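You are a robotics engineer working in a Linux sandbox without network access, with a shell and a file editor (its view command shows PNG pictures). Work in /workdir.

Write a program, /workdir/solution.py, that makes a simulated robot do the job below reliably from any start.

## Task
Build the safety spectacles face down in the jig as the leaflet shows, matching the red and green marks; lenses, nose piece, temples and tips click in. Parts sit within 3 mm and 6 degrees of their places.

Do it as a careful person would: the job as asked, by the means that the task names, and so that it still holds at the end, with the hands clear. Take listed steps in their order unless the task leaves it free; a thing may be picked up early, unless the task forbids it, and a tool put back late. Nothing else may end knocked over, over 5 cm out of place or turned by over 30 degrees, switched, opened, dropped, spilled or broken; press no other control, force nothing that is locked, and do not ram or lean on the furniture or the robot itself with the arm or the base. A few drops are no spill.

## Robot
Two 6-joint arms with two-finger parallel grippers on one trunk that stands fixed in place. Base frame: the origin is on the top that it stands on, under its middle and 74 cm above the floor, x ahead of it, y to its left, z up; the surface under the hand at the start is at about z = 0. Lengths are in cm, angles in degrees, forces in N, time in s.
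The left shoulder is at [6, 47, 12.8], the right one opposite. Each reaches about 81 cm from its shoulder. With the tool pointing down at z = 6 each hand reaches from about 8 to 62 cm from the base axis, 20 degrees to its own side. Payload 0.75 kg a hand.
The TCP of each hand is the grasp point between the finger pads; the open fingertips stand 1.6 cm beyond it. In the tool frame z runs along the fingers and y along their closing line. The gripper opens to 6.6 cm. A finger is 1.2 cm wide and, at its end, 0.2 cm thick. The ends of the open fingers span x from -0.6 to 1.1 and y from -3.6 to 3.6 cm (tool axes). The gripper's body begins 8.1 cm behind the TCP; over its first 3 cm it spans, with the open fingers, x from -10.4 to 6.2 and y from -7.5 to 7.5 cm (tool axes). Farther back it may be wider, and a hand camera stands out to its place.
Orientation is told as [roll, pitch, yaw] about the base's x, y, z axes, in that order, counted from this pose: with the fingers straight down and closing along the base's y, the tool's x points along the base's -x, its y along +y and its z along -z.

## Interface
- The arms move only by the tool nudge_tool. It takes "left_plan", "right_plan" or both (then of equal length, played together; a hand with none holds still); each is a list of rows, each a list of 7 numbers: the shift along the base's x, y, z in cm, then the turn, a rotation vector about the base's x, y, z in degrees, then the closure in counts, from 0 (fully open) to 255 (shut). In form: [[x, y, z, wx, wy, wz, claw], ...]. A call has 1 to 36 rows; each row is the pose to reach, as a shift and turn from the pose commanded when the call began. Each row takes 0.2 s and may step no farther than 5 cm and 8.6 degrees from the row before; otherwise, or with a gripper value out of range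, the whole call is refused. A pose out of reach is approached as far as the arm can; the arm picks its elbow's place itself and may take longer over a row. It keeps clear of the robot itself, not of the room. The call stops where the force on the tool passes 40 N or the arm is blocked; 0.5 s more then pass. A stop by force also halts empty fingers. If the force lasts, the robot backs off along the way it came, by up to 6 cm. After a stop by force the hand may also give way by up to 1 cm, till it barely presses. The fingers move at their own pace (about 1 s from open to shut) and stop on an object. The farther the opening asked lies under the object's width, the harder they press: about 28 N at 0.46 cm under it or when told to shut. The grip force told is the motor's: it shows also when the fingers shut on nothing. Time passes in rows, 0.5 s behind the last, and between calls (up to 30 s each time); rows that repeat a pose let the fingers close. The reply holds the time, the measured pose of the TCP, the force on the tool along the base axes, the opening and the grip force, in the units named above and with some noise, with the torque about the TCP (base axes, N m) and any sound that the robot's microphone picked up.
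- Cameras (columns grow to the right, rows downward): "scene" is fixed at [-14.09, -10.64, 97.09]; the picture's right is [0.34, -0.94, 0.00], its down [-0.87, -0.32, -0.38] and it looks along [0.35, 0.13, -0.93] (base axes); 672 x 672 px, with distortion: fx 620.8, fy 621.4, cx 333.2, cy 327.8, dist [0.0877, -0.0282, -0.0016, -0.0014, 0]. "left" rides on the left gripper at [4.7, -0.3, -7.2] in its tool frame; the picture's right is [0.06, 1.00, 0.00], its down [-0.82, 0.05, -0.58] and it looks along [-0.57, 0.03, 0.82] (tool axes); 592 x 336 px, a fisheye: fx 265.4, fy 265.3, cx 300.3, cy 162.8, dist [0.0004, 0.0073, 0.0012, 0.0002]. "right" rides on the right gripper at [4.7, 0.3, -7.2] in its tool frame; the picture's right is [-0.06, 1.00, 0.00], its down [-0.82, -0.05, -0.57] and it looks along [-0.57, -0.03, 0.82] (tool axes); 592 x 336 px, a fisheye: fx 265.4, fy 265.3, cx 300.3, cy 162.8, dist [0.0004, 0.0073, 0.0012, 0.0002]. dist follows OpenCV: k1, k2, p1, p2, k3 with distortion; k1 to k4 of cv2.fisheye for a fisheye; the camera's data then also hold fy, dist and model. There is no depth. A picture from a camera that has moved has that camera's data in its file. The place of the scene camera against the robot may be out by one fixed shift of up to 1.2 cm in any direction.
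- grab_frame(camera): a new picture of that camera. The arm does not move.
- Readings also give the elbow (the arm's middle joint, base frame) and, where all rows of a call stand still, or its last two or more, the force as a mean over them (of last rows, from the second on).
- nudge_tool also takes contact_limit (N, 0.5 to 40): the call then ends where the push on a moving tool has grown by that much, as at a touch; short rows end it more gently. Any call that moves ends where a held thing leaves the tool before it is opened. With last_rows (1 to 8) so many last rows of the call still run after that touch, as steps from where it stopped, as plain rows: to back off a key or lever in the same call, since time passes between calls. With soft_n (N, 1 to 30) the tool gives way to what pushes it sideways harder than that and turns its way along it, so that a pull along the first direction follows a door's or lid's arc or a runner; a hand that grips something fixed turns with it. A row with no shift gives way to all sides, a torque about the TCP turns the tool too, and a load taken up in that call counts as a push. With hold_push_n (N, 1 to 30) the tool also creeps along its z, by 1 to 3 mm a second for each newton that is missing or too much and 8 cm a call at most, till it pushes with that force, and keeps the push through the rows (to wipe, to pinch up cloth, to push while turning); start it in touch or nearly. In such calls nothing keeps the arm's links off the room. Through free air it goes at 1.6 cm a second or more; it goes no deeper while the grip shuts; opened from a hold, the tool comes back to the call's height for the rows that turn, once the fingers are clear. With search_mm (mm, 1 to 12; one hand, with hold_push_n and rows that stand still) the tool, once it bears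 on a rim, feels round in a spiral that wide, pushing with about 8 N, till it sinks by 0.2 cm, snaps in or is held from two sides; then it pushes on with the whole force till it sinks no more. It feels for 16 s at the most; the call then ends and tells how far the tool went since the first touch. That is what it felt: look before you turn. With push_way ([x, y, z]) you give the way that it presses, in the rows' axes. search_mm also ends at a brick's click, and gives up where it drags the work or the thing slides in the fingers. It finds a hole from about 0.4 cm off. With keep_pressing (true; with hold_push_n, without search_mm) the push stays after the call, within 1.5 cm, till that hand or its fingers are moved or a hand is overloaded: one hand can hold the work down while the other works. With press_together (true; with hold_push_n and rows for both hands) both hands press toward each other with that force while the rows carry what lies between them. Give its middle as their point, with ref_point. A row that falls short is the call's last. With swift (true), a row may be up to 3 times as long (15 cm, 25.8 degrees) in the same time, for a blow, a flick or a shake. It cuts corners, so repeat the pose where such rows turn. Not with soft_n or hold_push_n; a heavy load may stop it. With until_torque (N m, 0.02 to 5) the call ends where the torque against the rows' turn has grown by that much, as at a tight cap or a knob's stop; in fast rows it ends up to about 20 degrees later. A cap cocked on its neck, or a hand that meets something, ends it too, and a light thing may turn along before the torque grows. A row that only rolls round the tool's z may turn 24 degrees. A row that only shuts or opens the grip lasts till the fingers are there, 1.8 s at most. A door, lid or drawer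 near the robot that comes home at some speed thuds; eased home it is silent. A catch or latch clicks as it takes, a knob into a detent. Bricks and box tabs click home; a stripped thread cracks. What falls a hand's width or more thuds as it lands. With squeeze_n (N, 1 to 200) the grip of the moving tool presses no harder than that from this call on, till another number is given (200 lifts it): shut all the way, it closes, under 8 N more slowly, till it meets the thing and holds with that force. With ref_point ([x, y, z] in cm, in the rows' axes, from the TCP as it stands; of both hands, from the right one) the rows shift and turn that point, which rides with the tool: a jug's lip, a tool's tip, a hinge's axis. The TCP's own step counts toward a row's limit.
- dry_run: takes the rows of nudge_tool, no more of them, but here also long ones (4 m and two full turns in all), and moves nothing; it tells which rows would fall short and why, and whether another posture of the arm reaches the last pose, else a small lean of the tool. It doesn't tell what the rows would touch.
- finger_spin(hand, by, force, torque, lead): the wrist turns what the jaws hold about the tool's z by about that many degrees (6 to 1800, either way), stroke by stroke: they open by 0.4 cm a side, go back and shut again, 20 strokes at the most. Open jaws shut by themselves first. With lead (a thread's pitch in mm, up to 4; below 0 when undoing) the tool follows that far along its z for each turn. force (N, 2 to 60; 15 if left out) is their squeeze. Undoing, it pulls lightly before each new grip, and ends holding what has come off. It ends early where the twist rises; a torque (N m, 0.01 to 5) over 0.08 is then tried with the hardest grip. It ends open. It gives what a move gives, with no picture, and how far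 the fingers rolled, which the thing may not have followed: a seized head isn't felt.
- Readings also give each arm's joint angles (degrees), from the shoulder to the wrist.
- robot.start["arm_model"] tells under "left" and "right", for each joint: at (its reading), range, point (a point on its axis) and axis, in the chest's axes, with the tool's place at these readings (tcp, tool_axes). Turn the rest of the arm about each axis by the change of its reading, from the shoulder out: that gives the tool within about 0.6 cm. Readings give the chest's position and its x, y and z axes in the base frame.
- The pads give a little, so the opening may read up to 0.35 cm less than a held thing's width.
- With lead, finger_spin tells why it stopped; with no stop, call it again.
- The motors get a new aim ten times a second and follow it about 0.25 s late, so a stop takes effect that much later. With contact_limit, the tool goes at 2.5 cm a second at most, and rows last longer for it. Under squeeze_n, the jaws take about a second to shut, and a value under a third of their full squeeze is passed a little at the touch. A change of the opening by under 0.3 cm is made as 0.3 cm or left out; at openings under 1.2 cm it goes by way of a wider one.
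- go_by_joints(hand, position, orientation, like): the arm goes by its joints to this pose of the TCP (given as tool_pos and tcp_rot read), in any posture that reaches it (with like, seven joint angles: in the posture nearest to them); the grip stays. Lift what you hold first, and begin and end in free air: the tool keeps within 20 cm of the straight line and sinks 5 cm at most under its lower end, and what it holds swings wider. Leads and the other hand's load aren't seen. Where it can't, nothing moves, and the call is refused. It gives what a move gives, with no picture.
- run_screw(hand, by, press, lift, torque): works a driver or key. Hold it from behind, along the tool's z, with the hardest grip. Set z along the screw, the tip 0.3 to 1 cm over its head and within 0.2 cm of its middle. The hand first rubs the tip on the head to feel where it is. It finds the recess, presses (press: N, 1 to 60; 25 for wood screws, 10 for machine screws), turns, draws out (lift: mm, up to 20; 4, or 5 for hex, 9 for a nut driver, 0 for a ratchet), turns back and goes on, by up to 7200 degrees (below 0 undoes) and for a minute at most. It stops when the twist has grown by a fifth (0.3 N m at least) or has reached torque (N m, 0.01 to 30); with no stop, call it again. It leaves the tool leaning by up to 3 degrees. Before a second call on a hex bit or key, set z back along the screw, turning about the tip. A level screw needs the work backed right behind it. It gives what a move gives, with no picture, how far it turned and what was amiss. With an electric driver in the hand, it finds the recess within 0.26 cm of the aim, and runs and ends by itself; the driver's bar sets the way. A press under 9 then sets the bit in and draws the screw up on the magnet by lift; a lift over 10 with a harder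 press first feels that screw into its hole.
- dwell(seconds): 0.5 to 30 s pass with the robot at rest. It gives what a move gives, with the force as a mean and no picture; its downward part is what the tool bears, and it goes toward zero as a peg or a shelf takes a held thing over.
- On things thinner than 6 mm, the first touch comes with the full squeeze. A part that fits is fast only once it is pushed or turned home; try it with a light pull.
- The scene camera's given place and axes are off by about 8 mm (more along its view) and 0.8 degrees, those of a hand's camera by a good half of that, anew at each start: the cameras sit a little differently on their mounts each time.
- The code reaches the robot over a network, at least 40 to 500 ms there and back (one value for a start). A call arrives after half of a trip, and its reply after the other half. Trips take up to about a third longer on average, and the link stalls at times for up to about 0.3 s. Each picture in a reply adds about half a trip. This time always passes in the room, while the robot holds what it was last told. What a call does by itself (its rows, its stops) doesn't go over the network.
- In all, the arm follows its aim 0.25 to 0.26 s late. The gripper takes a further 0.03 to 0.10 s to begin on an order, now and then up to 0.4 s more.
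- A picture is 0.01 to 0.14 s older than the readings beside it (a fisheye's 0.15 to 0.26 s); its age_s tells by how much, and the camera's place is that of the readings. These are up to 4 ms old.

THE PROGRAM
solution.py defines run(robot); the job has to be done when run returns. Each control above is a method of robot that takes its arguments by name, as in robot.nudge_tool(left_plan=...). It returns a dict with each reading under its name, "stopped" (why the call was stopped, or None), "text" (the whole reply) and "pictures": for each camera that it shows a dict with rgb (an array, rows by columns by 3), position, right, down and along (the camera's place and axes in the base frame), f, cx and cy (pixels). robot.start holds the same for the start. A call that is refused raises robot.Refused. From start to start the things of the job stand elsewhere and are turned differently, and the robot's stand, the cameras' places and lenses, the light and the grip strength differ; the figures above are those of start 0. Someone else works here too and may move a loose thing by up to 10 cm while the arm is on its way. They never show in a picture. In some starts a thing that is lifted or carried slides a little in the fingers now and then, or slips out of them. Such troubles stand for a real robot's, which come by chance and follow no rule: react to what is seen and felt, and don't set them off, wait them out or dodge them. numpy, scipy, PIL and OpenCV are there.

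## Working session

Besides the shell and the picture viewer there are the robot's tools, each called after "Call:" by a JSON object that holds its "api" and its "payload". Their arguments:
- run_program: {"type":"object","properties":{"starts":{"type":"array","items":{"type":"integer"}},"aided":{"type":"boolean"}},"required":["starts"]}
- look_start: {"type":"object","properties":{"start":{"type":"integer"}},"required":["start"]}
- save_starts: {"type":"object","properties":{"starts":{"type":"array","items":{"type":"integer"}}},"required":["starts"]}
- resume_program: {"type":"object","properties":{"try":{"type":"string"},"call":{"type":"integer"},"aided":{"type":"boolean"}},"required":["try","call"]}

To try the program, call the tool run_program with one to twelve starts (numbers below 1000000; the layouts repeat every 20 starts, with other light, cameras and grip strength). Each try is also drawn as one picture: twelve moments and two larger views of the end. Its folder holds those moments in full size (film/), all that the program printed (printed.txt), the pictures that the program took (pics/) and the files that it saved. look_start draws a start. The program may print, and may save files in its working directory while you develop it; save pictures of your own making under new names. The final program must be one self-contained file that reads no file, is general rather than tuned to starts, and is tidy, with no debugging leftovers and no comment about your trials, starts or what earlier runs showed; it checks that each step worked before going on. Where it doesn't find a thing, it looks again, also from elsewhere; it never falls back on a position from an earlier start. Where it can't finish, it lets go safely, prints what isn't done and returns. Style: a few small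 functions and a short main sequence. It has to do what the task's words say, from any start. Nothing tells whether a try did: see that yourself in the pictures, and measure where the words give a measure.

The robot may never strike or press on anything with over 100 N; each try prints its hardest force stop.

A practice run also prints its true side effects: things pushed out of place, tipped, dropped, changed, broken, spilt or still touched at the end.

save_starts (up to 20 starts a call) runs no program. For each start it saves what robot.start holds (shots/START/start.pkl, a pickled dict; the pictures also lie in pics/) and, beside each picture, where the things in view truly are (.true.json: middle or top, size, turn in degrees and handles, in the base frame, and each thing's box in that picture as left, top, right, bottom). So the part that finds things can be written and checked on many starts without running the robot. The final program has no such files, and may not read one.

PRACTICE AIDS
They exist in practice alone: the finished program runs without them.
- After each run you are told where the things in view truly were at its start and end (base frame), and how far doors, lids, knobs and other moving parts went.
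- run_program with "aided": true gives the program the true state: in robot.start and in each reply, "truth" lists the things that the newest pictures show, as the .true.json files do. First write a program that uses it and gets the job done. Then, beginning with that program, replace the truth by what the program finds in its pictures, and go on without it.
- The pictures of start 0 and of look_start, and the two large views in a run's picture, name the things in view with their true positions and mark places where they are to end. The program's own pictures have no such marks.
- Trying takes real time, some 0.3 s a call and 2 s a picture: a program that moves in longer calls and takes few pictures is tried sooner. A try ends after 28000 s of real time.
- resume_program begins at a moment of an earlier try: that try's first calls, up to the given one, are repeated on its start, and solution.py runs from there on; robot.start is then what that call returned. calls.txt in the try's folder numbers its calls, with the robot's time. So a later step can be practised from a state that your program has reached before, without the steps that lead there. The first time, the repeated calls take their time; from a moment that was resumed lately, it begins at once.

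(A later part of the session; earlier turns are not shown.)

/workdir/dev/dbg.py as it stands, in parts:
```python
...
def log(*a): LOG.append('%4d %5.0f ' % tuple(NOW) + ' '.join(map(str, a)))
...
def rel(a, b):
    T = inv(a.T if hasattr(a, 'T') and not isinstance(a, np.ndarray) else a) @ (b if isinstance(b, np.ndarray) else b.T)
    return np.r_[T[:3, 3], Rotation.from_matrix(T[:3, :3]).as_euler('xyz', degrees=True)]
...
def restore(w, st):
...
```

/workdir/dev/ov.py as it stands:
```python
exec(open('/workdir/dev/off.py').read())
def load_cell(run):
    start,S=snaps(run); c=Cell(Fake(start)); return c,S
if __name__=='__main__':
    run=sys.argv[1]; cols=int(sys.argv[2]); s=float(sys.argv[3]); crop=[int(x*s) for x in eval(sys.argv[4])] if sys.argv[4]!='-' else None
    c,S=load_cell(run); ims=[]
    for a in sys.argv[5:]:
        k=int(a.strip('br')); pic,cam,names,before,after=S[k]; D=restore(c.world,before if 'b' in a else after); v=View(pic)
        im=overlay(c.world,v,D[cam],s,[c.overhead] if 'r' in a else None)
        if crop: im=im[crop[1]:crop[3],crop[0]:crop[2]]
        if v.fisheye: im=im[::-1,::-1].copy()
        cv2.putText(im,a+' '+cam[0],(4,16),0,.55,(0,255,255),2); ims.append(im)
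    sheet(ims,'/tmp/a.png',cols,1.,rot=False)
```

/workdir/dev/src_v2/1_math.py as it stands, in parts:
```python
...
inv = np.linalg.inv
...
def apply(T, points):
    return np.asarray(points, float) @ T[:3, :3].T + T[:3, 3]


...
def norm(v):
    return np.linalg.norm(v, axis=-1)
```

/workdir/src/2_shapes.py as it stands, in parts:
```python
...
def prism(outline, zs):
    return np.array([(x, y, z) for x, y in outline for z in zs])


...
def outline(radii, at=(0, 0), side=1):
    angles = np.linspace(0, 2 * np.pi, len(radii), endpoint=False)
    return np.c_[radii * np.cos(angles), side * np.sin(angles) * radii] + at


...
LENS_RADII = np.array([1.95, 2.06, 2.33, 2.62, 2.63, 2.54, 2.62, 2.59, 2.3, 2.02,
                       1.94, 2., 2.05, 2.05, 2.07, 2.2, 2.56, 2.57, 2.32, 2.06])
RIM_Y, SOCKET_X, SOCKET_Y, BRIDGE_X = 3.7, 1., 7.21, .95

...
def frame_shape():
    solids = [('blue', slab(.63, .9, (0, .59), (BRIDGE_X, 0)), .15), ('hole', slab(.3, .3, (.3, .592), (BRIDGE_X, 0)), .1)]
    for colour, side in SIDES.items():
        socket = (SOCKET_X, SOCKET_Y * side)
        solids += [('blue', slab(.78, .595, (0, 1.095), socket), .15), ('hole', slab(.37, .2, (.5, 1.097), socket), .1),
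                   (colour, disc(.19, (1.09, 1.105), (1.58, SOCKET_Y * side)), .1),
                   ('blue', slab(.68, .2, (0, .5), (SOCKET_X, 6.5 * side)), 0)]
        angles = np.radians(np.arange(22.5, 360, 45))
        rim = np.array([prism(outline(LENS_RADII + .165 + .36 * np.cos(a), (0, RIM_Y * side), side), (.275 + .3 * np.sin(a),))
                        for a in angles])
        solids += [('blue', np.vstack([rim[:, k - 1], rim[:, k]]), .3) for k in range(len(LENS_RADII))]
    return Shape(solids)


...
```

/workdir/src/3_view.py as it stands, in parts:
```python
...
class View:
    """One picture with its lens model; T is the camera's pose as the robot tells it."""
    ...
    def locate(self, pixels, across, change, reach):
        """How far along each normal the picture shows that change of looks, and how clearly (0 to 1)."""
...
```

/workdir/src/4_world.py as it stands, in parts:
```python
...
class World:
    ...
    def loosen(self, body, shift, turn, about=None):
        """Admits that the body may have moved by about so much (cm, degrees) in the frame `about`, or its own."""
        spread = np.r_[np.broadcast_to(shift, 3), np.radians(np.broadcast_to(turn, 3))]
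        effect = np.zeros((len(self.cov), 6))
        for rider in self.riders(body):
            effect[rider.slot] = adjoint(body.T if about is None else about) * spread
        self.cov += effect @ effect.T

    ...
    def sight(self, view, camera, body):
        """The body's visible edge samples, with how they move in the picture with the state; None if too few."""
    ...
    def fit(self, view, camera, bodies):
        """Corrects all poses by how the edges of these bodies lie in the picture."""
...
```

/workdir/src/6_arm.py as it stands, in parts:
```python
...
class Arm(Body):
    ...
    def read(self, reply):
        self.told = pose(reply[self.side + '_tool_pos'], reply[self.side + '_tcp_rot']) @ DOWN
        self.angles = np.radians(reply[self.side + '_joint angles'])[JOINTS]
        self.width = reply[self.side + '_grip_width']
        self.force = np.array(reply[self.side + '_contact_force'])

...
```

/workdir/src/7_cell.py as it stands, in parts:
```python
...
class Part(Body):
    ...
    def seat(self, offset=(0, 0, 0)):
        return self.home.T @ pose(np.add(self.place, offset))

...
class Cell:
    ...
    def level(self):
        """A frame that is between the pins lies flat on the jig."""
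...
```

```bash
cd /workdir; awk '$1<=330' runs/030_start6/log.txt | grep -v "sink" | cut -c1-220 | sed -n 8,75p
```

```text
   7    24    look 6 l 0.6s ben:0.98 fra:0.84  |fra moved [ 0.44 -0.51 -0.07 -0.13  1.17  1.29]
  11    27    look 7 l 0.9s ben:0.97 fra:0.71  |fra moved [-0.03 -0.08  0.25 -0.01  0.5   0.14]
  12    30    go True 1 [-0.05 -0.06 -0.01  0.13 -0.08 -0.09] [-1. -2.  4.]
  17    34    look 8 l 2.0s ben:0.88 fra:0.70  |fra moved [-0.    0.26 -0.1  -0.33  0.95  0.14]
  17    34   take fra [-3.52 24.8   2.98 -0.26  1.16  0.23] (err [ 0.98  0.46 -0.19] tilt 0 yaw -90.0 z 6.7) inhand [-0.24 -0.03  0.06 -0.77  0.15  0.23] grip left direct w1.26 open 2.7 [  1.   -0.    0.2   0.  -10.  -90
  23    68   face r True far 22 az -159 el 24
  25    69    look 9 l 2.1s ben:1.00 fra:0.68  |fra moved [-0.    0.01  0.    0.02  0.25 -0.05]
  26    69    look 10 r 0.8s ben:0.89 fra:0.81  |fra moved [-1.43  0.94  0.17  1.04 -2.27  1.73]
  31    76    look 11 l 2.2s ben:0.99 fra:0.70  |fra moved [ 0.   -0.03  0.02  0.13  0.12  0.01]
  32    76    look 12 r 0.6s ben:0.88 fra:0.87  |fra moved [-0.01  0.05 -0.05 -0.26  0.18 -0.01]
  42    87   hover fra [ 0.07 -0.03  0.87 -0.02  0.45 -0.32] (err [0.34 0.42 0.03] tilt 0 yaw -90.0 z 4.4)
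  44    89   lay l w1.23 fra [ 0.1   0.    0.53 -0.01  0.44 -0.35] (err [ 0.36  0.45 -0.01] tilt 0 yaw -90.0 z 4.1)
  46    90    look 13 l 0.6s ben:1.00 fra:0.76  |fra moved [ 0.    0.    0.02 -0.58  0.05  0.08]
  47    90    look 14 r 0.6s ben:0.88 fra:0.88  |fra moved [ 0.02  0.01  0.03 -0.13  0.26  0.01]
  52    96    look 15 l 0.6s ben:1.00 fra:0.86  |fra moved [-0.1  -0.03  0.18  0.13  0.23  0.04]
  53    96    look 16 r 0.6s ben:0.90 fra:0.91  |fra moved [ 0.01 -0.    0.01 -0.35  0.17  0.02]
  53    96   leave fra [-0.04 -0.04  0.02  0.    0.42  0.12] (err [ 0.32  0.3  -0.03] tilt 0 yaw -90.0 z 3.6)
  53    96 END fra True [-0.04 -0.04  0.    0.    0.    0.12] (err [ 0.32  0.3  -0.05] tilt 0 yaw -90.0 z 3.6) frame [-0.04 -0.04  0.    0.    0.    0.12] (err [ 0.32  0.3  -0.05] tilt 0 yaw -90.0 z 3.6)
  53    96 MARK redlen0
  61   131   face l True far 19 az 119 el 68
  62   131    look 17 l 0.7s ben:1.00 
  64   140   face l True far 18 az 21 el 68
  65   140    look 18 l 0.6s ben:1.00 
  65   140   recognise [27.21 22.37  2.61  1.81 -0.9  -0.41] 0.96 redlen [ 6.1  26.35 -0.7  -0.    0.   -0.12] (err [ 0.62 -0.42  0.08] tilt 0 yaw -88.0 z 2.8)
  65   140    look 19 l 0.0s redlen:1.00 
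  65   140   examine True redlen [ 5.64 26.61 -0.81  1.59 -0.73  0.94] (err [ 0.16 -0.17 -0.03] tilt 0 yaw -88.0 z 2.8) [27.58 22.22  2.59]
  69   151    look 20 l 0.8s ben:0.94 fra:0.97 redlen:0.98  |redlen moved [-0.05 -0.15  0.11 -2.49  0.14  1.01]
  71   153    look 21 l 0.7s ben:0.89 fra:0.95 redlen:0.81  |redlen moved [-0.01  0.04 -0.33 -0.18  0.59 -0.08]
  74   157    go True 3 [ 0.02  0.06  0.02 -0.04  0.17 -0.12] [-3.  3.  1.]
  79   161    look 22 l 0.7s ben:0.92 fra:0.97 redlen:0.82  |redlen moved [-0.    0.11  0.35  0.41  0.29  0.27] |fra moved [-0.09  0.05  0.39  0.12  0.11 -0.22]
  79   161   take redlen [ 6.07 26.44  2.89 -0.78 -0.58  2.17] (err [ 0.2  -0.14 -0.12] tilt 1 yaw -87.0 z 6.6) inhand [-0.1  -0.01  0.37 -0.23 -0.14  0.29] grip left direct w3.89 open 5.3 [ -0.   -0.    0.3   0.  -15.  
  84   184   face r True far 25 az -20 el 37
  89   188    look 23 l 0.7s ben:0.96 fra:0.73 redlen:0.94  |redlen moved [-0.    0.01  0.01 -0.17  0.09  0.13] |fra moved [ 0.09  0.1  -0.1   0.21 -0.44 -0.05]
  90   188    look 24 r 0.7s ben:0.98 fra:0.95 redlen:0.88  |redlen moved [ 0.12  0.62  0.1   0.23 -1.53 -0.69] |fra moved [ 0.16  0.61  0.06  0.02 -1.35 -0.67]
 100   197    look 25 l 1.7s ben:0.96 fra:0.71 redlen:0.96 greshi:0.43  |redlen moved [-0.    0.01  0.   -0.07 -0.01 -0.02] |fra moved [-0.01  0.   -0.06  0.14 -0.06 -0.04]
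 101   197    look 26 r 0.5s ben:0.98 fra:0.94 redlen:1.00  |redlen moved [-0.02  0.03  0.03  0.06 -0.09 -0.04] |fra moved [-0.02  0.03  0.02  0.01 -0.02 -0.03]
 113   210   hover redlen [ 0.04 -0.09  0.62  0.07 -0.09  0.03] (err [0.07 0.07 0.11] tilt 1 yaw -90.0 z 4.1)
 116   212   lay l w3.76 redlen [ 0.05 -0.08  0.6  -0.53 -0.3   0.02] (err [0.08 0.07 0.08] tilt 1 yaw -90.0 z 4.1)
 118   213    look 27 l 1.9s ben:0.95 fra:0.64 redlen:0.96  |redlen moved [-0.    0.01  0.01  0.03 -0.05 -0.07] |fra moved [ 0.02  0.    0.02 -0.01 -0.01 -0.09]
 119   213    look 28 r 0.6s ben:0.97 fra:0.96 redlen:0.92  |redlen moved [ 0.01 -0.    0.01 -0.01 -0.04  0.02] |fra moved [ 0.01 -0.    0.02 -0.01 -0.04  0.  ]
 123   219    look 29 l 0.7s ben:0.92 fra:0.72 redlen:0.92 redshi:0.57  |redlen moved [ 0.   -0.01 -0.    0.2   0.06  0.09] |fra moved [-0.1   0.19 -0.04  0.22  0.04 -0.27]
 124   219    look 30 r 1.1s ben:0.97 fra:0.90 redlen:0.97  |redlen moved [-0.    0.23  0.09  1.13 -0.05  0.15] |fra moved [-0.    0.03  0.01 -0.01 -0.04 -0.01]
 141   235    look 31 l 1.8s ben:0.92 fra:0.68 redlen:0.94 greshi:0.56  |redlen moved [-0.01 -0.14 -0.   -0.35 -0.13  0.19] |fra moved [ 0.06 -0.11  0.02 -0.26 -0.18  0.29]
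 142   235    look 32 r 1.2s ben:0.97 fra:0.90 redlen:1.00  |redlen moved [-0.01  0.11 -0.13  0.48  0.04  0.04] |fra moved [-0.01  0.02 -0.    0.01 -0.02  0.01]
 159   252   hover redlen [ 0.12 -0.14  0.53 -1.63 -0.5  -0.19] (err [0.15 0.12 0.01] tilt 2 yaw -90.0 z 4.1)
 162   255   lay l w3.76 redlen [ 0.09 -0.09  0.52 -2.32 -0.89 -0.34] (err [0.02 0.27 0.01] tilt 3 yaw -91.0 z 4.1)
 164   256    look 33 l 1.7s ben:0.94 fra:0.68 redlen:0.91 greshi:0.55  |redlen moved [ 0.   -0.12  0.08 -0.95  0.3   0.01] |fra moved [ 0.01  0.03 -0.02  0.13  0.08 -0.01]
 165   256    look 34 r 0.5s ben:0.94 fra:0.93 redlen:0.90  |redlen moved [-0.02 -0.01  0.   -0.02  0.02  0.1 ] |fra moved [-0.02 -0.01  0.   -0.02 -0.01  0.04]
 170   262    look 35 l 1.6s ben:0.96 fra:0.70 redlen:1.00  |redlen moved [-0.   -0.03 -0.02 -0.17  0.01  0.03] |fra moved [ 0.02 -0.08 -0.02 -0.02 -0.03 -0.04]
 171   262    look 36 r 0.6s ben:0.94 fra:0.95 redlen:0.94  |redlen moved [-0.   -0.01 -0.01 -0.08  0.02 -0.  ] |fra moved [-0.01 -0.    0.   -0.   -0.02 -0.  ]
 186   276    look 37 l 1.7s ben:0.95 fra:0.68 redlen:0.96  |redlen moved [-0.    0.   -0.   -0.14 -0.08 -0.07] |fra moved [-0.    0.05  0.04 -0.11 -0.05 -0.03]
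 187   276    look 38 r 0.6s ben:0.94 fra:0.95 redlen:1.00  |redlen moved [-0.    0.01 -0.01 -0.02 -0.    0.01] |fra moved [-0.    0.01 -0.   -0.   -0.01 -0.  ]
 214   301   hover redlen [ 0.1   0.12  0.54 -2.76 -1.41 -0.65] (err [0.14 0.09 0.03] tilt 3 yaw -91.0 z 4.1)
 217   304   lay l w3.76 redlen [ 0.1   0.12  0.54 -2.78 -1.5  -0.53] (err [0.14 0.08 0.02] tilt 3 yaw -91.0 z 4.1)
 219   304    look 39 l 1.7s ben:0.95 fra:0.69 redlen:0.91  |redlen moved [ 0.    0.   -0.   -0.26 -0.01 -0.09] |fra moved [ 0.02  0.04 -0.01 -0.03  0.07  0.18]
 220   304    look 40 r 0.6s ben:0.96 fra:0.95 redlen:1.00  |redlen moved [-0.01 -0.01 -0.    0.01 -0.02 -0.  ] |fra moved [-0.01 -0.01  0.    0.   -0.   -0.  ]
 225   311    look 41 l 1.6s ben:0.96 fra:0.70 redlen:1.00  |redlen moved [-0.   -0.01  0.    0.33 -0.01 -0.01] |fra moved [-0.04 -0.03 -0.04  0.11 -0.05 -0.05]
 226   311    look 42 r 0.5s ben:0.95 fra:0.95 redlen:0.92  |redlen moved [-0.01 -0.01 -0.    0.01  0.02  0.04] |fra moved [-0.01 -0.01  0.   -0.01 -0.01 -0.01]
 236   321    look 43 l 1.7s ben:0.95 fra:0.69 redlen:0.98  |redlen moved [ 0.    0.    0.   -0.15 -0.06 -0.07] |fra moved [ 0.01 -0.01  0.04 -0.03 -0.13 -0.03]
 237   321    look 44 r 0.6s ben:0.96 fra:0.95 redlen:0.93  |redlen moved [-0.   -0.    0.   -0.01  0.02  0.01] |fra moved [-0.01 -0.    0.    0.   -0.   -0.01]
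 264   346   hover redlen [ 0.09 -0.04  0.56 -1.36 -0.81  0.09] (err [0.13 0.12 0.05] tilt 2 yaw -90.0 z 4.1)
 267   348   lay l w3.76 redlen [ 0.11 -0.03  0.55 -1.58 -0.99  0.33] (err [0.15 0.13 0.04] tilt 2 yaw -90.0 z 4.1)
 269   349    look 45 l 1.6s ben:0.95 fra:0.67 redlen:0.92 greshi:0.58  |redlen moved [-0.    0.    0.   -0.1  -0.01 -0.09] |fra moved [ 0.06  0.03 -0.01 -0.05  0.08  0.51]
 270   349    look 46 r 0.6s ben:0.96 fra:0.91 redlen:1.00  |redlen moved [-0.    0.01 -0.    0.04 -0.04  0.01] |fra moved [-0.    0.   -0.    0.02 -0.01 -0.  ]
 274   354    look 47 l 1.8s ben:0.96 fra:0.68 redlen:0.98  |redlen moved [-0.   -0.01 -0.01  0.08  0.04 -0.02] |fra moved [ 0.02 -0.02  0.14  0.09 -0.07 -0.09]
 275   354    look 48 r 1.0s ben:0.97 fra:0.93 redlen:1.00  |redlen moved [-0.01  0.04  0.19  0.58 -0.12  0.05] |fra moved [-0.01 -0.01  0.01 -0.02 -0.01 -0.03]
 292   371    look 49 l 1.5s ben:0.96 fra:0.69 redlen:0.94  |redlen moved [-0.01  0.01 -0.12  0.36 -0.46 -0.06] |fra moved [-0.06  0.02 -0.13  0.02 -0.05 -0.16]
 293   371    look 50 r 0.6s ben:0.97 fra:0.96 redlen:0.95  |redlen moved [ 0.   -0.   -0.   -0.04  0.05  0.05] |fra moved [-0.    0.    0.   -0.01 -0.02 -0.02]
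```

```bash
cd /workdir; python dev/ov.py 030_start6 2 3 "(170,60,430,230)" 20 21 22 27
```

```text
(no output)
```

View /tmp/a.png

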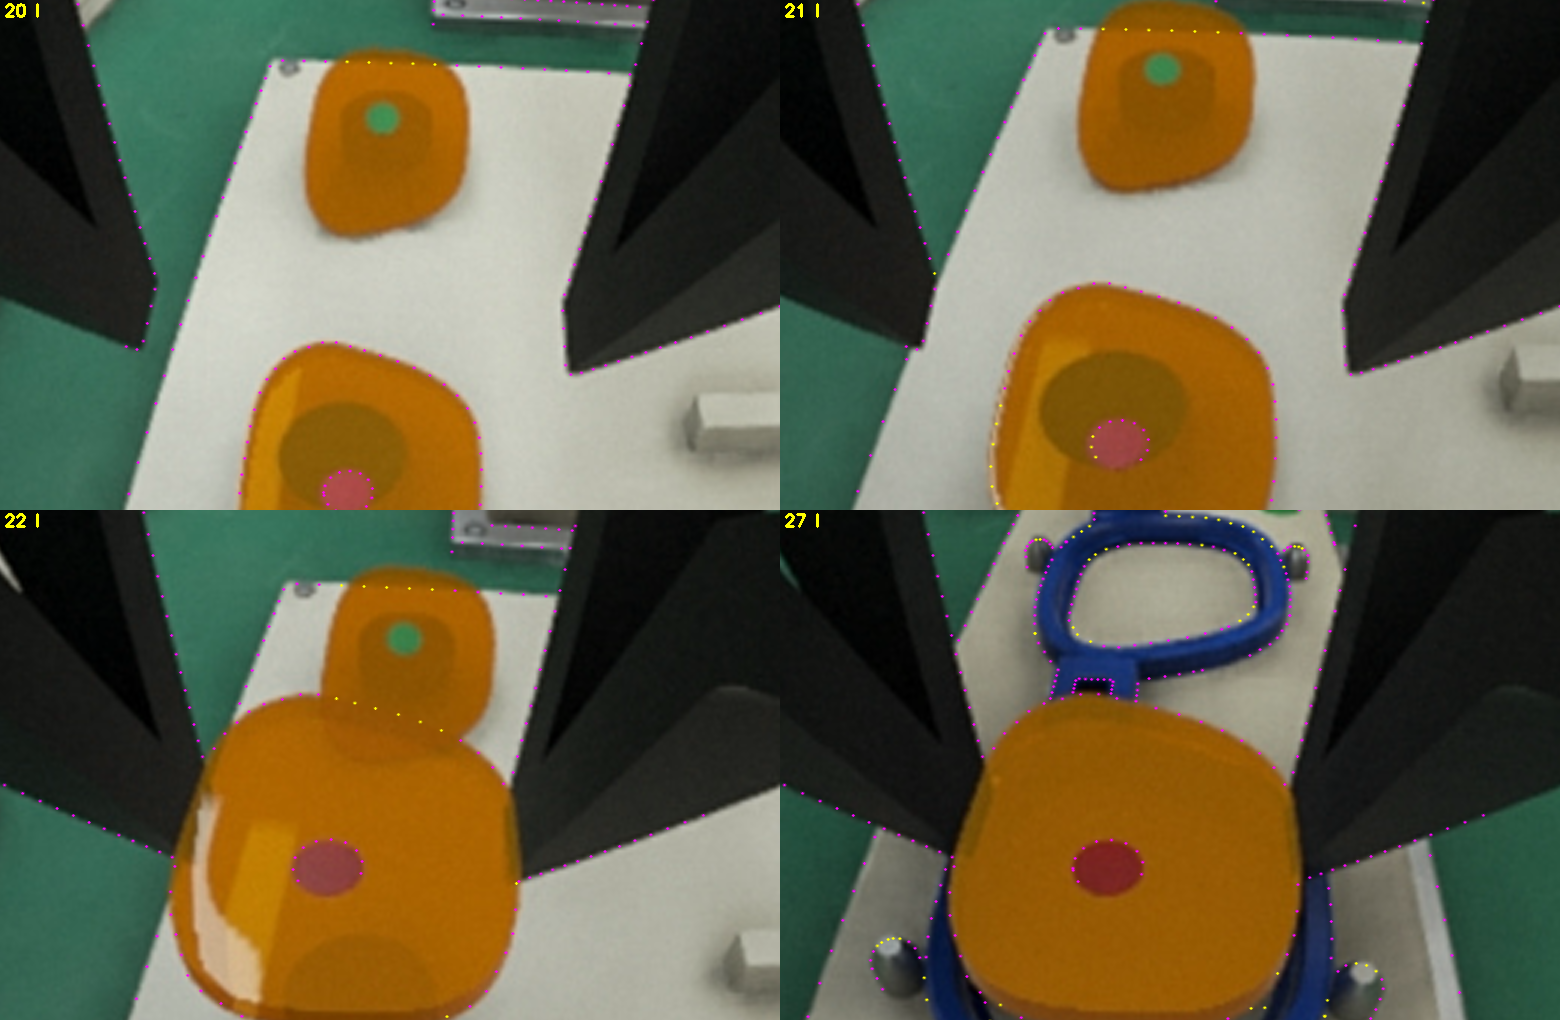

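```bash
cd /workdir; python dev/ov.py 030_start6 2 5 "(220,60,380,200)" 15r 15 7r 7
```

```text
(no output)
```

View /tmp/a.png

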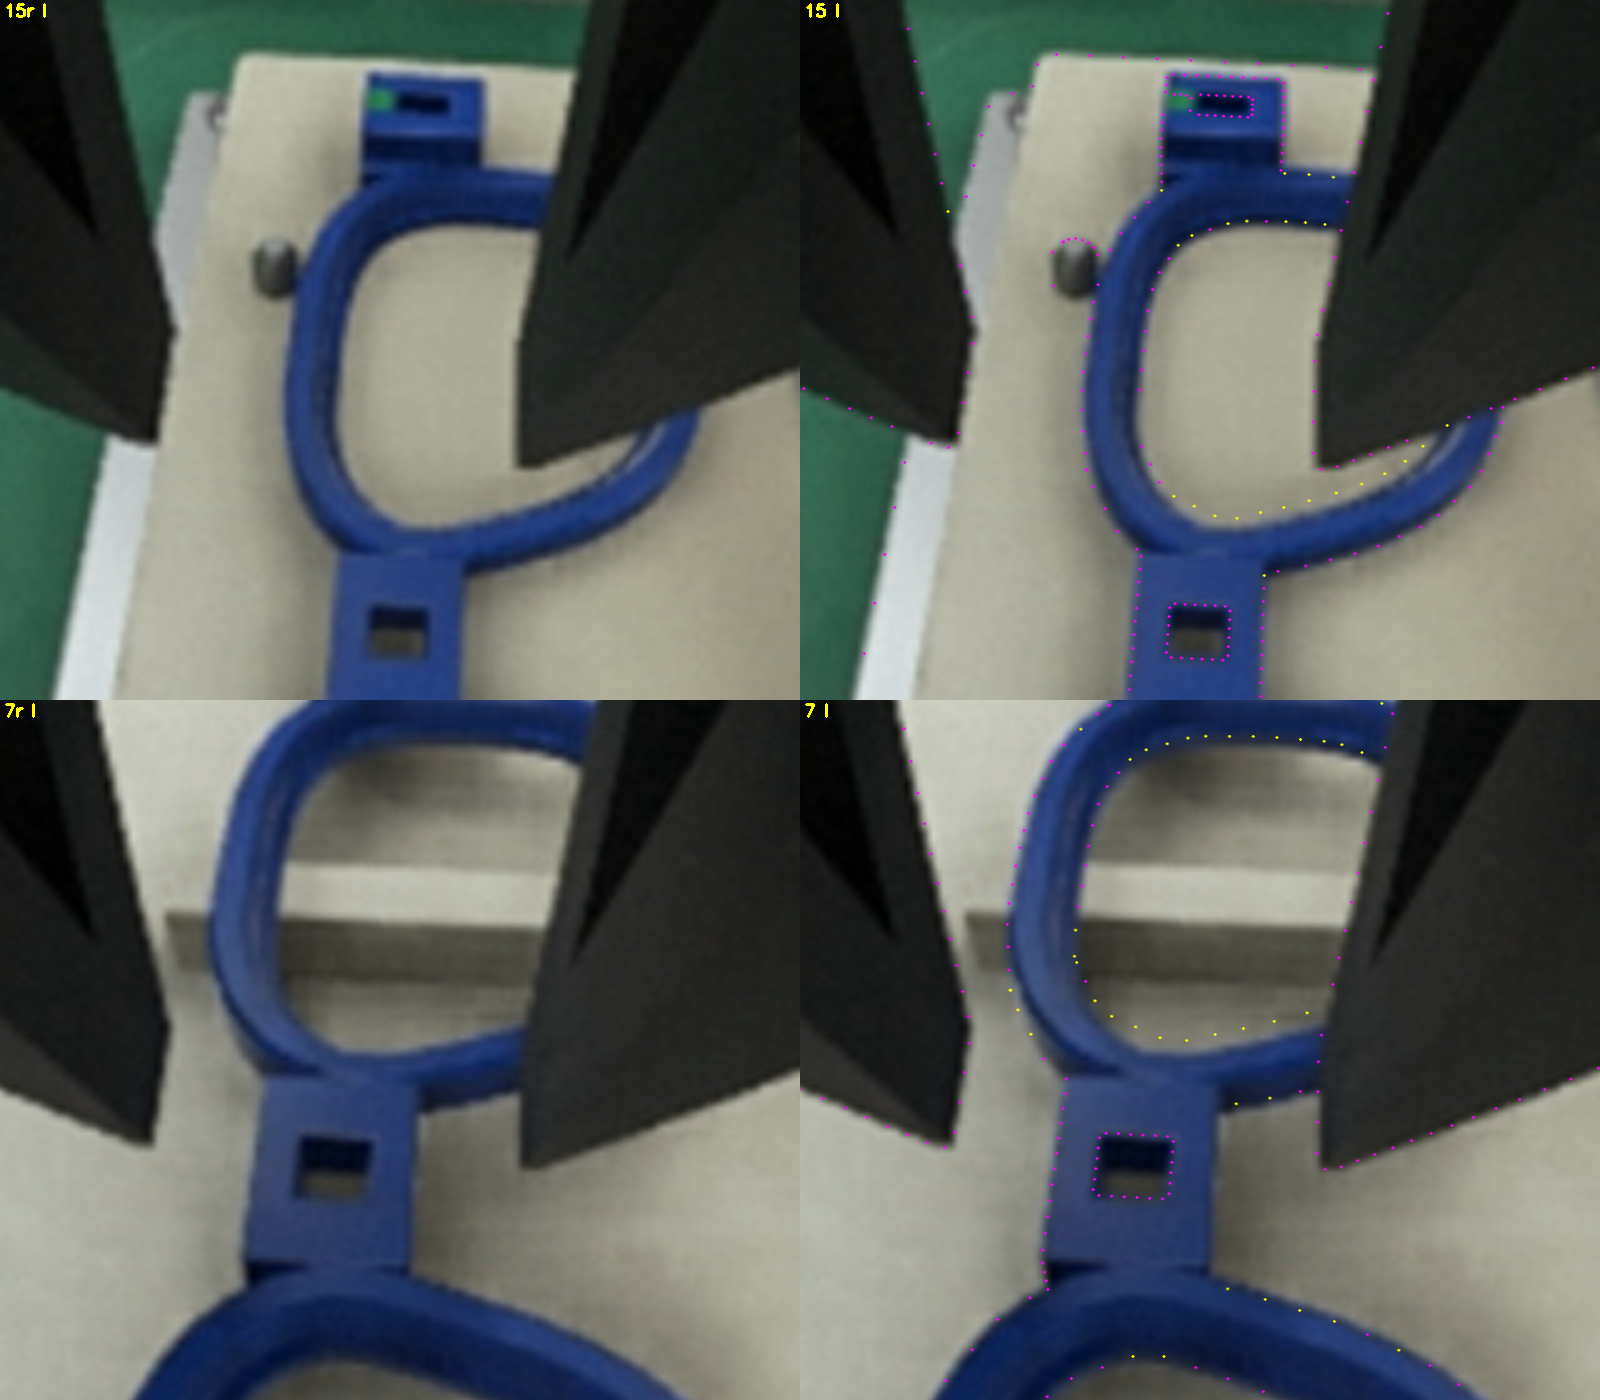

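```bash
cd /workdir; python - <<'E'
p='src/2_shapes.py'; s=open(p).read()
old=s[s.index("        angles = np.radians(np.arange(22.5"):s.index("        solids += [('blue', np.vstack([rim")]
s=s.replace(old,"        rim = np.array([prism(outline(LENS_RADII + out, (0, RIM_Y * side), side), (z,)) for out, z in RIM_PROFILE])\n")
s=s.replace("RIM_Y, SOCKET_X","RIM_PROFILE = [(-.15, .05), (-.15, .2), (.15, .55), (.35, .55), (.47, .42), (.47, .1), (.35, 0), (-.05, 0)]\nRIM_Y, SOCKET_X",1)
open(p,'w').write(s)
E
cat > dev/c4.py <<'E'
exec(open('/workdir/dev/ov.py').read().split("if __name__")[0])
sets=[]
for st in (0,1,3,4,6,7,9,10,12,13,15,19):
    run='030_start%d'%st; c,S=load_cell(run)
    L=open(f'/workdir/runs/{run}/log.txt').read().split('\n'); i=[j for j,l in enumerate(L) if 'END fra' in l][0]
    ks=[int(l.split()[3]) for l in L[i-3:i-1]]; sets.append((c,[S[k] for k in ks],[S[7]])); del S
def gather():
    m=frame_shape(); out=[]; poses=[]; ms=[]
    for c,A,B in sets:
        f=c.frame; f.model=m
        for group in (A,B):
            D=restore(c.world,group[-1][4])
            if group is A: c.level(); c.world.loosen(f,(.1,.1,.001),(.01,.01,.5))
            else: c.world.loosen(f,.1,1)
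            V=[(View(g[0]),D[g[1]]) for g in group]
            for v,cam in V*2: c.world.fit(v,cam,[c.bench,f])
            if group is A: poses.append(rel(f.seat(),f)[[0,1]])
            for v,cam in V:
                P,px,ac,ch,w,sl=c.world.sight(v,cam,f); miss,clear=v.locate(px,ac,ch,4); ms.append(np.average(abs(miss)<1,weights=w))
                pull=sl[:,f.slot][:,:3]@f.T[:3,:3]; Q=apply(inv(f.T),P); side=np.sign(Q[:,1]); q=np.c_[Q[:,0],Q[:,1]*side-RIM_Y]
                ang=np.arctan2(q[:,1],q[:,0])%(2*np.pi); R0=np.interp(ang,np.linspace(0,2*np.pi,21),np.r_[LENS_RADII,LENS_RADII[0]]); off=norm(q)-R0
                O=outline(LENS_RADII); k=(ang/(np.pi/10)).astype(int); t=O[(k+1)%20]-O[k]; rad=np.c_[t[:,1],-t[:,0]]/norm(t)[:,None]; cosr=(rad*q).sum(1)/norm(q)
                n=pull/norm(pull)[:,None]; d=miss/norm(pull); nr=n[:,0]*rad[:,0]+n[:,1]*side*rad[:,1]; nz=n[:,2]
                sg=np.sign(nr*(off-.17)+nz*(Q[:,2]-.25)); ok=(clear>.8)&(abs(Q[:,1])>1.3)&(abs(Q[:,1])<6.3)&(abs(off-.15)<.5)
                out.append(np.c_[np.degrees(np.arctan2(nz*sg,nr*sg)),d*sg,norm(pull),np.full(len(d),group is A)][ok])
    return np.vstack(out),np.mean(poses,0),np.mean(ms)
if __name__=='__main__':
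  if len(sys.argv)>1: RIM_PROFILE=eval(sys.argv[1])
  X,pm,mm=gather(); print(pm,mm); PR=np.array(RIM_PROFILE)
  for a in range(-180,180,20):
    u=np.array([np.cos(np.radians(a+10)),np.sin(np.radians(a+10))]); row=[]
    for g in (1,0):
        x=X[(X[:,0]>=a)&(X[:,0]<a+20)&(X[:,3]==g)]
        row.append('%4d %+.3f sd %.3f'%(len(x),np.median(x[:,1]),np.std(x[:,1])) if len(x)>5 else ' '*20)
    print('%4d h %.3f'%(a+10,(PR@u).max()),*row,sep=' | ')
E
time python dev/c4.py
```

```text
Traceback (most recent call last):
  File "/workdir/dev/c4.py", line 29, in <module>
    X,pm,mm=gather(); print(pm,mm); PR=np.array(RIM_PROFILE)
            ~~~~~~^^
  File "/workdir/dev/c4.py", line 22, in gather
    O=outline(LENS_RADII); k=(ang/(np.pi/10)).astype(int); t=O[(k+1)%20]-O[k]; rad=np.c_[t[:,1],-t[:,0]]/norm(t)[:,None]; cosr=(rad*q).sum(1)/norm(q)
                                                                         ~^^^
IndexError: index 20 is out of bounds for axis 0 with size 20

real	0m25.911s
user	0m44.950s
sys	0m0.585s
```

```bash
cd /workdir; sed -i 's|k=(ang/(np.pi/10)).astype(int);|k=(ang/(np.pi/10)).astype(int)%20;|' dev/c4.py; time python dev/c4.py
```

```text
[-0.02  0.  ] 0.908672006458198
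-170 h 0.139 |  341 -0.001 sd 0.026 |  230 +0.003 sd 0.015
-150 h 0.105 |  139 +0.011 sd 0.028 |  187 +0.005 sd 0.021
-130 h 0.058 |  308 +0.030 sd 0.019 |  126 +0.042 sd 0.014
-110 h 0.017 |  314 +0.028 sd 0.018 |                     
 -90 h 0.000 |                      |                     
 -70 h 0.120 |  132 -0.012 sd 0.016 |                     
 -50 h 0.226 |  191 -0.022 sd 0.017 |                     
 -30 h 0.357 |   80 +0.001 sd 0.024 |                     
 -10 h 0.445 |  126 -0.000 sd 0.021 |   37 -0.054 sd 0.040
  10 h 0.536 |  418 +0.015 sd 0.036 |  283 -0.003 sd 0.020
  30 h 0.617 |  115 +0.032 sd 0.034 |  208 +0.026 sd 0.015
  50 h 0.646 |  171 +0.012 sd 0.056 |   36 +0.026 sd 0.013
  70 h 0.637 |  154 -0.002 sd 0.057 |                     
  90 h 0.550 |                      |                     
 110 h 0.466 |  158 +0.039 sd 0.084 |                     
 130 h 0.325 |  163 +0.046 sd 0.026 |                     
 150 h 0.230 |  128 -0.021 sd 0.019 |   70 -0.024 sd 0.018
 170 h 0.182 |   91 +0.013 sd 0.026 |   11 +0.023 sd 0.017
real	0m40.571s
user	1m14.570s
sys	0m0.339s
```

```bash
cd /workdir; sed -i 's/^RIM_PROFILE = .*/RIM_PROFILE = [(-.14, 0), (-.16, .15), (.11, .57), (.35, .555), (.475, .47), (.465, .11), (.32, 0)]/' src/2_shapes.py; for k in 0 1 7 13 19 9 10; do echo == $k; grep -h "len" runs/030_start$k/log.txt | grep " lay \| take \| leave \| press \|hover" | sed 's/(err.*tilt/t/; s/yaw.*z/z/; s/grip left.*//; s/  */ /g; s/^ [0-9]* [0-9]* //; s/l w3...//' | awk '$1=="take"{sub(/\[[^]]*\]/,"")} $1=="hover"{sub(/ t .*/,""); printf "%s", $0; next} {print}' | head -14 | cut -c1-170; done
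```

```text
== 0
take redlen  t 1 z 6.6) inhand [-0.01 0.01 -0.02 -0.22 -0.22 -0.43] 
hover redlen [-0.06 0.09 0.42 0.39 -0.13 -0.2 ]lay  redlen [-0.01 0. 0.34 0.28 -0.13 -0.21] t 1 z 3.9)
hover redlen [-0.06 0.01 0.52 0.02 -0.62 0.24]lay  redlen [-0.02 -0.05 0.46 -0.17 -0.62 0.13] t 1 z 3.9)
hover redlen [ 0.01 0.17 0.5 -0.3 0.5 -0.23]lay  redlen [ 0. 0.09 0.3 -0.3 0.5 -0.23] t 0 z 3.8)
leave redlen [-0.05 -0.01 0.08 -0.25 0.21 -0.14] t 0 z 3.6)
press redlen [-0.01 0.02 -0.01 -0.11 0.18 -0.2 ] t 0 z 3.5)
take grelen  t 0 z 6.6) inhand [ 0.21 0. 0.17 -0.31 0.59 -0.59] 
hover grelen [ 0.04 -0.01 0.49 -0.95 -0.65 -0.5 ]lay  grelen [ 0.04 -0.06 0.48 -1.15 -0.65 -0.42] t 1 z 4.0)
hover grelen [-0.02 -0.02 0.52 0.49 0.26 0.14]lay  grelen [ 0.02 -0.18 0.52 0.2 0.15 0.15] t 1 z 4.0)
hover grelen [-0.06 0.03 0.51 0.31 0.46 -0.15]lay  grelen [-0.05 0.03 0.4 0.21 0.46 -0.17] t 1 z 3.9)
hover grelen [-0.02 -0.09 0.53 -0.62 -0.47 0.24]lay  grelen [-0.01 -0.12 0.52 -0.72 -0.47 0.24] t 1 z 4.0)
leave grelen [-0.02 0.04 0.04 -0.47 0.11 -0.3 ] t 0 z 3.6)
press grelen [-0.01 0.03 -0.02 0.17 0.18 -0.03] t 0 z 3.5)
== 1
take redlen  t 0 z 6.5) inhand [ 0.07 0.02 0.18 0.07 0.22 -0.36] 
hover redlen [0.07 0.01 0.51 0.37 0.32 0.49]lay  redlen [ 0.09 -0.03 0.5 0.17 0.23 0.51] t 1 z 4.0)
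hover redlen [ 0.03 -0.15 0.53 0.07 0.65 0.46]lay  redlen [ 0.06 -0.2 0.51 -0.12 0.46 0.51] t 1 z 4.0)
hover redlen [-0.06 0.13 0.51 0.04 0.41 -0.2 ]lay  redlen [ 0.06 0.02 0.47 -0.26 0.21 -0.15] t 1 z 4.0)
hover redlen [ 0.02 -0.06 0.52 -0.1 -0.11 0.03]lay  redlen [ 0.12 -0.15 0.54 -0.3 -0.4 0.11] t 1 z 3.9)
hover redlen [ 0.07 -0.04 0.53 0.21 -0.13 -0.13]lay  redlen [ 0.14 -0.14 0.5 -0.09 -0.33 0.02] t 1 z 3.9)
hover redlen [-0.12 0.02 0.53 0.15 -0.02 -0.56]lay  redlen [-0.03 -0.03 0.5 -0.15 -0.21 -0.61] t 1 z 4.0)
leave redlen [ 0.01 -0.02 0.07 0. 0.17 -0.26] t 0 z 3.6)
press redlen [-0.01 0.02 -0.01 -0.17 0.19 -0.31] t 0 z 3.5)
take grelen  t 22 z 6.0) inhand [ 0.02 0.01 0.05 -0.48 0.94 -1.43] 
hover grelen [-0.09 0.05 0.53 -1.15 -0.72 -0.42]lay  grelen [-0.01 -0.06 0.34 -1.34 -0.91 -0.68] t 1 z 3.8)
leave grelen [ 0. 0.04 0.04 -0.6 -0.17 0.44] t 0 z 3.6)
press grelen [-0. 0.02 -0.02 0.26 -0.01 0.19] t 0 z 3.5)
== 7
take redlen  t 0 z 6.4) inhand [ 0.18 0.01 0.03 -0.04 0.72 0.03] 
hover redlen [-0.06 0.09 0.49 -0.94 -0.96 0.25]lay  redlen [ 0. -0.04 0.43 -1.14 -1.15 0.2 ] t 2 z 3.9)
leave redlen [-0.06 -0. 0.09 -0.17 0.34 -0.54] t 0 z 3.6)
press redlen [-0.03 0.03 -0.02 0.01 0.21 -0.27] t 0 z 3.5)
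take grelen  t 30 z 6.0) inhand [-0.2 -0.03 0.3 -2.56 -2.34 -1.45] 
hover grelen [ 0.06 -0.05 0.63 -1.66 -1.59 0.43]lay  grelen [ 0.07 -0.04 0.64 -2.06 -1.88 0.53] t 3 z 4.1)
hover grelen [ 0.11 -0.13 0.55 -0.12 -0.2 0. ]lay  grelen [ 0.12 -0.12 0.56 -0.52 -0.49 0.18] t 0 z 4.1)
hover grelen [ 0.01 0.01 0.56 -0.25 -0.17 0.26]lay  grelen [ 0.01 0. 0.56 -0.65 -0.28 0.38] t 0 z 4.0)
hover grelen [ 0.07 -0.18 0.58 -0.97 -0.4 -0.92]lay  grelen [ 0.07 -0.18 0.59 -1.56 -0.7 -0.74] t 1 z 4.1)
hover grelen [ 0.19 -0.12 0.57 -0.34 -0.19 -0.45]lay  grelen [ 0.18 -0.1 0.59 -1.03 -0.6 -0.15] t 0 z 4.0)
hover grelen [ 0.01 -0.07 0.6 -1.53 -0.93 0.04]lay  grelen [ 0. -0.05 0.6 -1.94 -0.94 0.23] t 2 z 4.1)
hover grelen [-0.05 0.14 0.59 -1.84 -0.33 -0.13]lay  grelen [-0.03 0.12 0.59 -1.83 -0.32 -0.43] t 1 z 4.0)
hover grelen [-0.05 -0.12 0.51 0.11 0.73 -0.25]lay  grelen [ 0.11 -0.32 0.54 -0.38 0.43 -0.29] t 1 z 4.0)
leave grelen [ 0.04 -0.63 0.36 -8.2 -1.21 0.99] t 15 z 3.8)
== 13
take redlen  t 0 z 6.5) inhand [ 0.25 -0.01 0.07 -0.79 0.66 0.79] 
hover redlen [ 0.05 0. 0.48 -1.26 -0.61 -0.18]lay  redlen [ 0.1 -0.04 0.46 -1.56 -0.69 -0.14] t 1 z 3.9)
hover redlen [-0.01 0.02 0.49 0.19 -0.16 0.35]lay  redlen [ 0.01 0. 0.42 -0.02 -0.14 0.36] t 1 z 3.9)
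hover redlen [ 0.03 0.13 0.43 0.25 0.74 -0.25]lay  redlen [ 0.06 0.03 0.41 0.04 0.65 -0.22] t 1 z 3.9)
hover redlen [ 0.04 -0.06 0.52 -0.76 -0.32 0.11]lay  redlen [ 0.07 -0.16 0.47 -1.06 -0.41 0.25] t 1 z 3.9)
leave redlen [-0.04 -0.02 0.08 -0.33 0.18 0.61] t 0 z 3.6)
press redlen [-0.02 0.01 -0.01 -0.15 -0. 0.15] t 0 z 3.5)
take grelen  t 27 z 6.1) inhand [ 0.09 -0. 0. -0.66 -1.08 -0.58] 
hover grelen [-0.01 -0.01 0.45 0.25 0.23 0.09]lay  grelen [ 0.01 -0.14 0.33 -0.15 0.04 0.16] t 0 z 3.8)
leave grelen [-0. 0.02 0.05 -0.67 -0.39 -0.09] t 0 z 3.6)
press grelen [-0. 0.02 -0.02 0.25 -0. 0.29] t 0 z 3.5)
== 19
take redlen  t 0 z 6.5) inhand [ 0.36 0.02 0.19 0.84 -0.03 -0.38] 
hover redlen [ 0.11 -0.21 0.52 -0.23 0.05 -0.03]lay  redlen [ 0.12 -0.21 0.5 -0.33 -0.04 0.02] t 0 z 4.0)
leave redlen [ 0. 0.03 0.07 0.48 -0.28 -0.47] t 0 z 3.6)
press redlen [-0.01 0.02 -0.01 0.07 0.05 -0.15] t 0 z 3.5)
take grelen  t 0 z 6.5) inhand [ 0.28 0. 0.2 -0.23 0.12 -0.13] 
hover grelen [ 0. -0.08 0.64 -1.69 -1.1 0.76]lay  grelen [-0.01 -0.07 0.65 -2.18 -1.25 1. ] t 2 z 4.1)
hover grelen [-0.06 -0.16 0.62 -2.04 -0.71 0.62]lay  grelen [-0.06 -0.15 0.63 -2.63 -0.76 0.84] t 3 z 4.1)
hover grelen [ 0.08 -0.04 0.61 -2.03 -0.55 1.11]lay  grelen [ 0.08 -0.03 0.61 -2.34 -0.71 1.22] t 2 z 4.1)
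hover grelen [ 0.06 -0.06 0.62 -1.67 -1.02 0.93]lay  grelen [ 0.06 -0.06 0.63 -1.87 -1.19 1.12] t 2 z 4.1)
hover grelen [ 0.04 -0.02 0.58 -1.05 -0.4 1.14]lay  grelen [ 0.04 0. 0.57 -1.26 -0.39 1.08] t 1 z 4.1)
hover grelen [ 0.08 -0.05 0.6 -1.84 -0.62 1.03]lay  grelen [ 0.07 -0.04 0.61 -2.14 -0.69 1.21] t 2 z 4.1)
hover grelen [ 0.05 0.12 0.56 -0.72 -0.38 0.15]lay  grelen [ 0.04 0.12 0.57 -0.93 -0.56 0.23] t 1 z 4.0)
hover grelen [ 0.06 -0.08 0.59 -2.69 -0.31 0.92]lay  grelen [ 0.07 -0.12 0.61 -2.9 -0.48 1.01] t 3 z 4.1)
hover grelen [ 0.04 0.03 0.57 -2.25 -1.03 1.16]lay  grelen [ 0.05 0.04 0.57 -2.34 -1.12 1.3 ] t 2 z 4.1)
== 9
take redlen  t 29 z 6.2) inhand [-0.12 -0. -0.08 -0.94 0.31 -2.69] 
hover redlen [ 0. -0.03 0.5 -1.29 -1.08 0.32]lay  redlen [-0.02 0.05 0.28 -1.29 -1.08 0.34] t 2 z 3.9)
leave redlen [-0.04 0.01 0.05 0.19 -0.13 -0.26] t 0 z 3.6)
press redlen [-0.01 0.03 -0.01 0.08 0.18 -0.32] t 0 z 3.5)
take grelen  t 0 z 6.4) inhand [-0.17 -0.01 0.1 -0.13 -0.02 1.2 ] 
hover grelen [ 0. 0.02 0.53 -0.67 -0.73 0.2 ]lay  grelen [ 0.06 -0.03 0.4 -0.99 -0.9 0.3 ] t 1 z 3.9)
hover grelen [-0.04 0.05 0.52 -1.05 -0.36 0.01]lay  grelen [ 0.05 -0. 0.37 -1.16 -0.44 0.05] t 1 z 3.9)
leave grelen [-0. 0.08 0.05 -0.32 -0.46 0.56] t 0 z 3.6)
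press grelen [-0.02 0.02 -0.02 0.29 -0.05 -0.07] t 0 z 3.5)
== 10
take redlen  t 0 z 6.4) inhand [-0.07 -0.02 -0.03 -0.6 0.31 0.11] 
hover redlen [-0.13 0.17 0.45 -0.55 -0.89 -0.37]lay  redlen [-0.11 0.02 0.31 -0.45 -0.89 -0.37] t 1 z 3.9)
leave redlen [-0.01 -0.01 0.07 0.14 -0.05 0.26] t 0 z 3.6)
press redlen [-0.02 0.02 -0.01 -0.09 0.16 -0.23] t 0 z 3.5)
take grelen  t 17 z 5.8) inhand [-0.08 -0.02 0.07 -1.05 0.67 -1.57] 
hover grelen [-0.08 0.11 0.35 -0.27 -0.46 -0.3 ]lay  grelen [-0.07 0.12 0.32 -0.26 -0.46 -0.4 ] t 1 z 3.8)
leave grelen [ 0.02 0.04 0.06 -0.51 -0.45 -0.25] t 0 z 3.6)
press grelen [-0.01 0.02 -0.02 0.4 0.11 -0. ] t 0 z 3.5)
```

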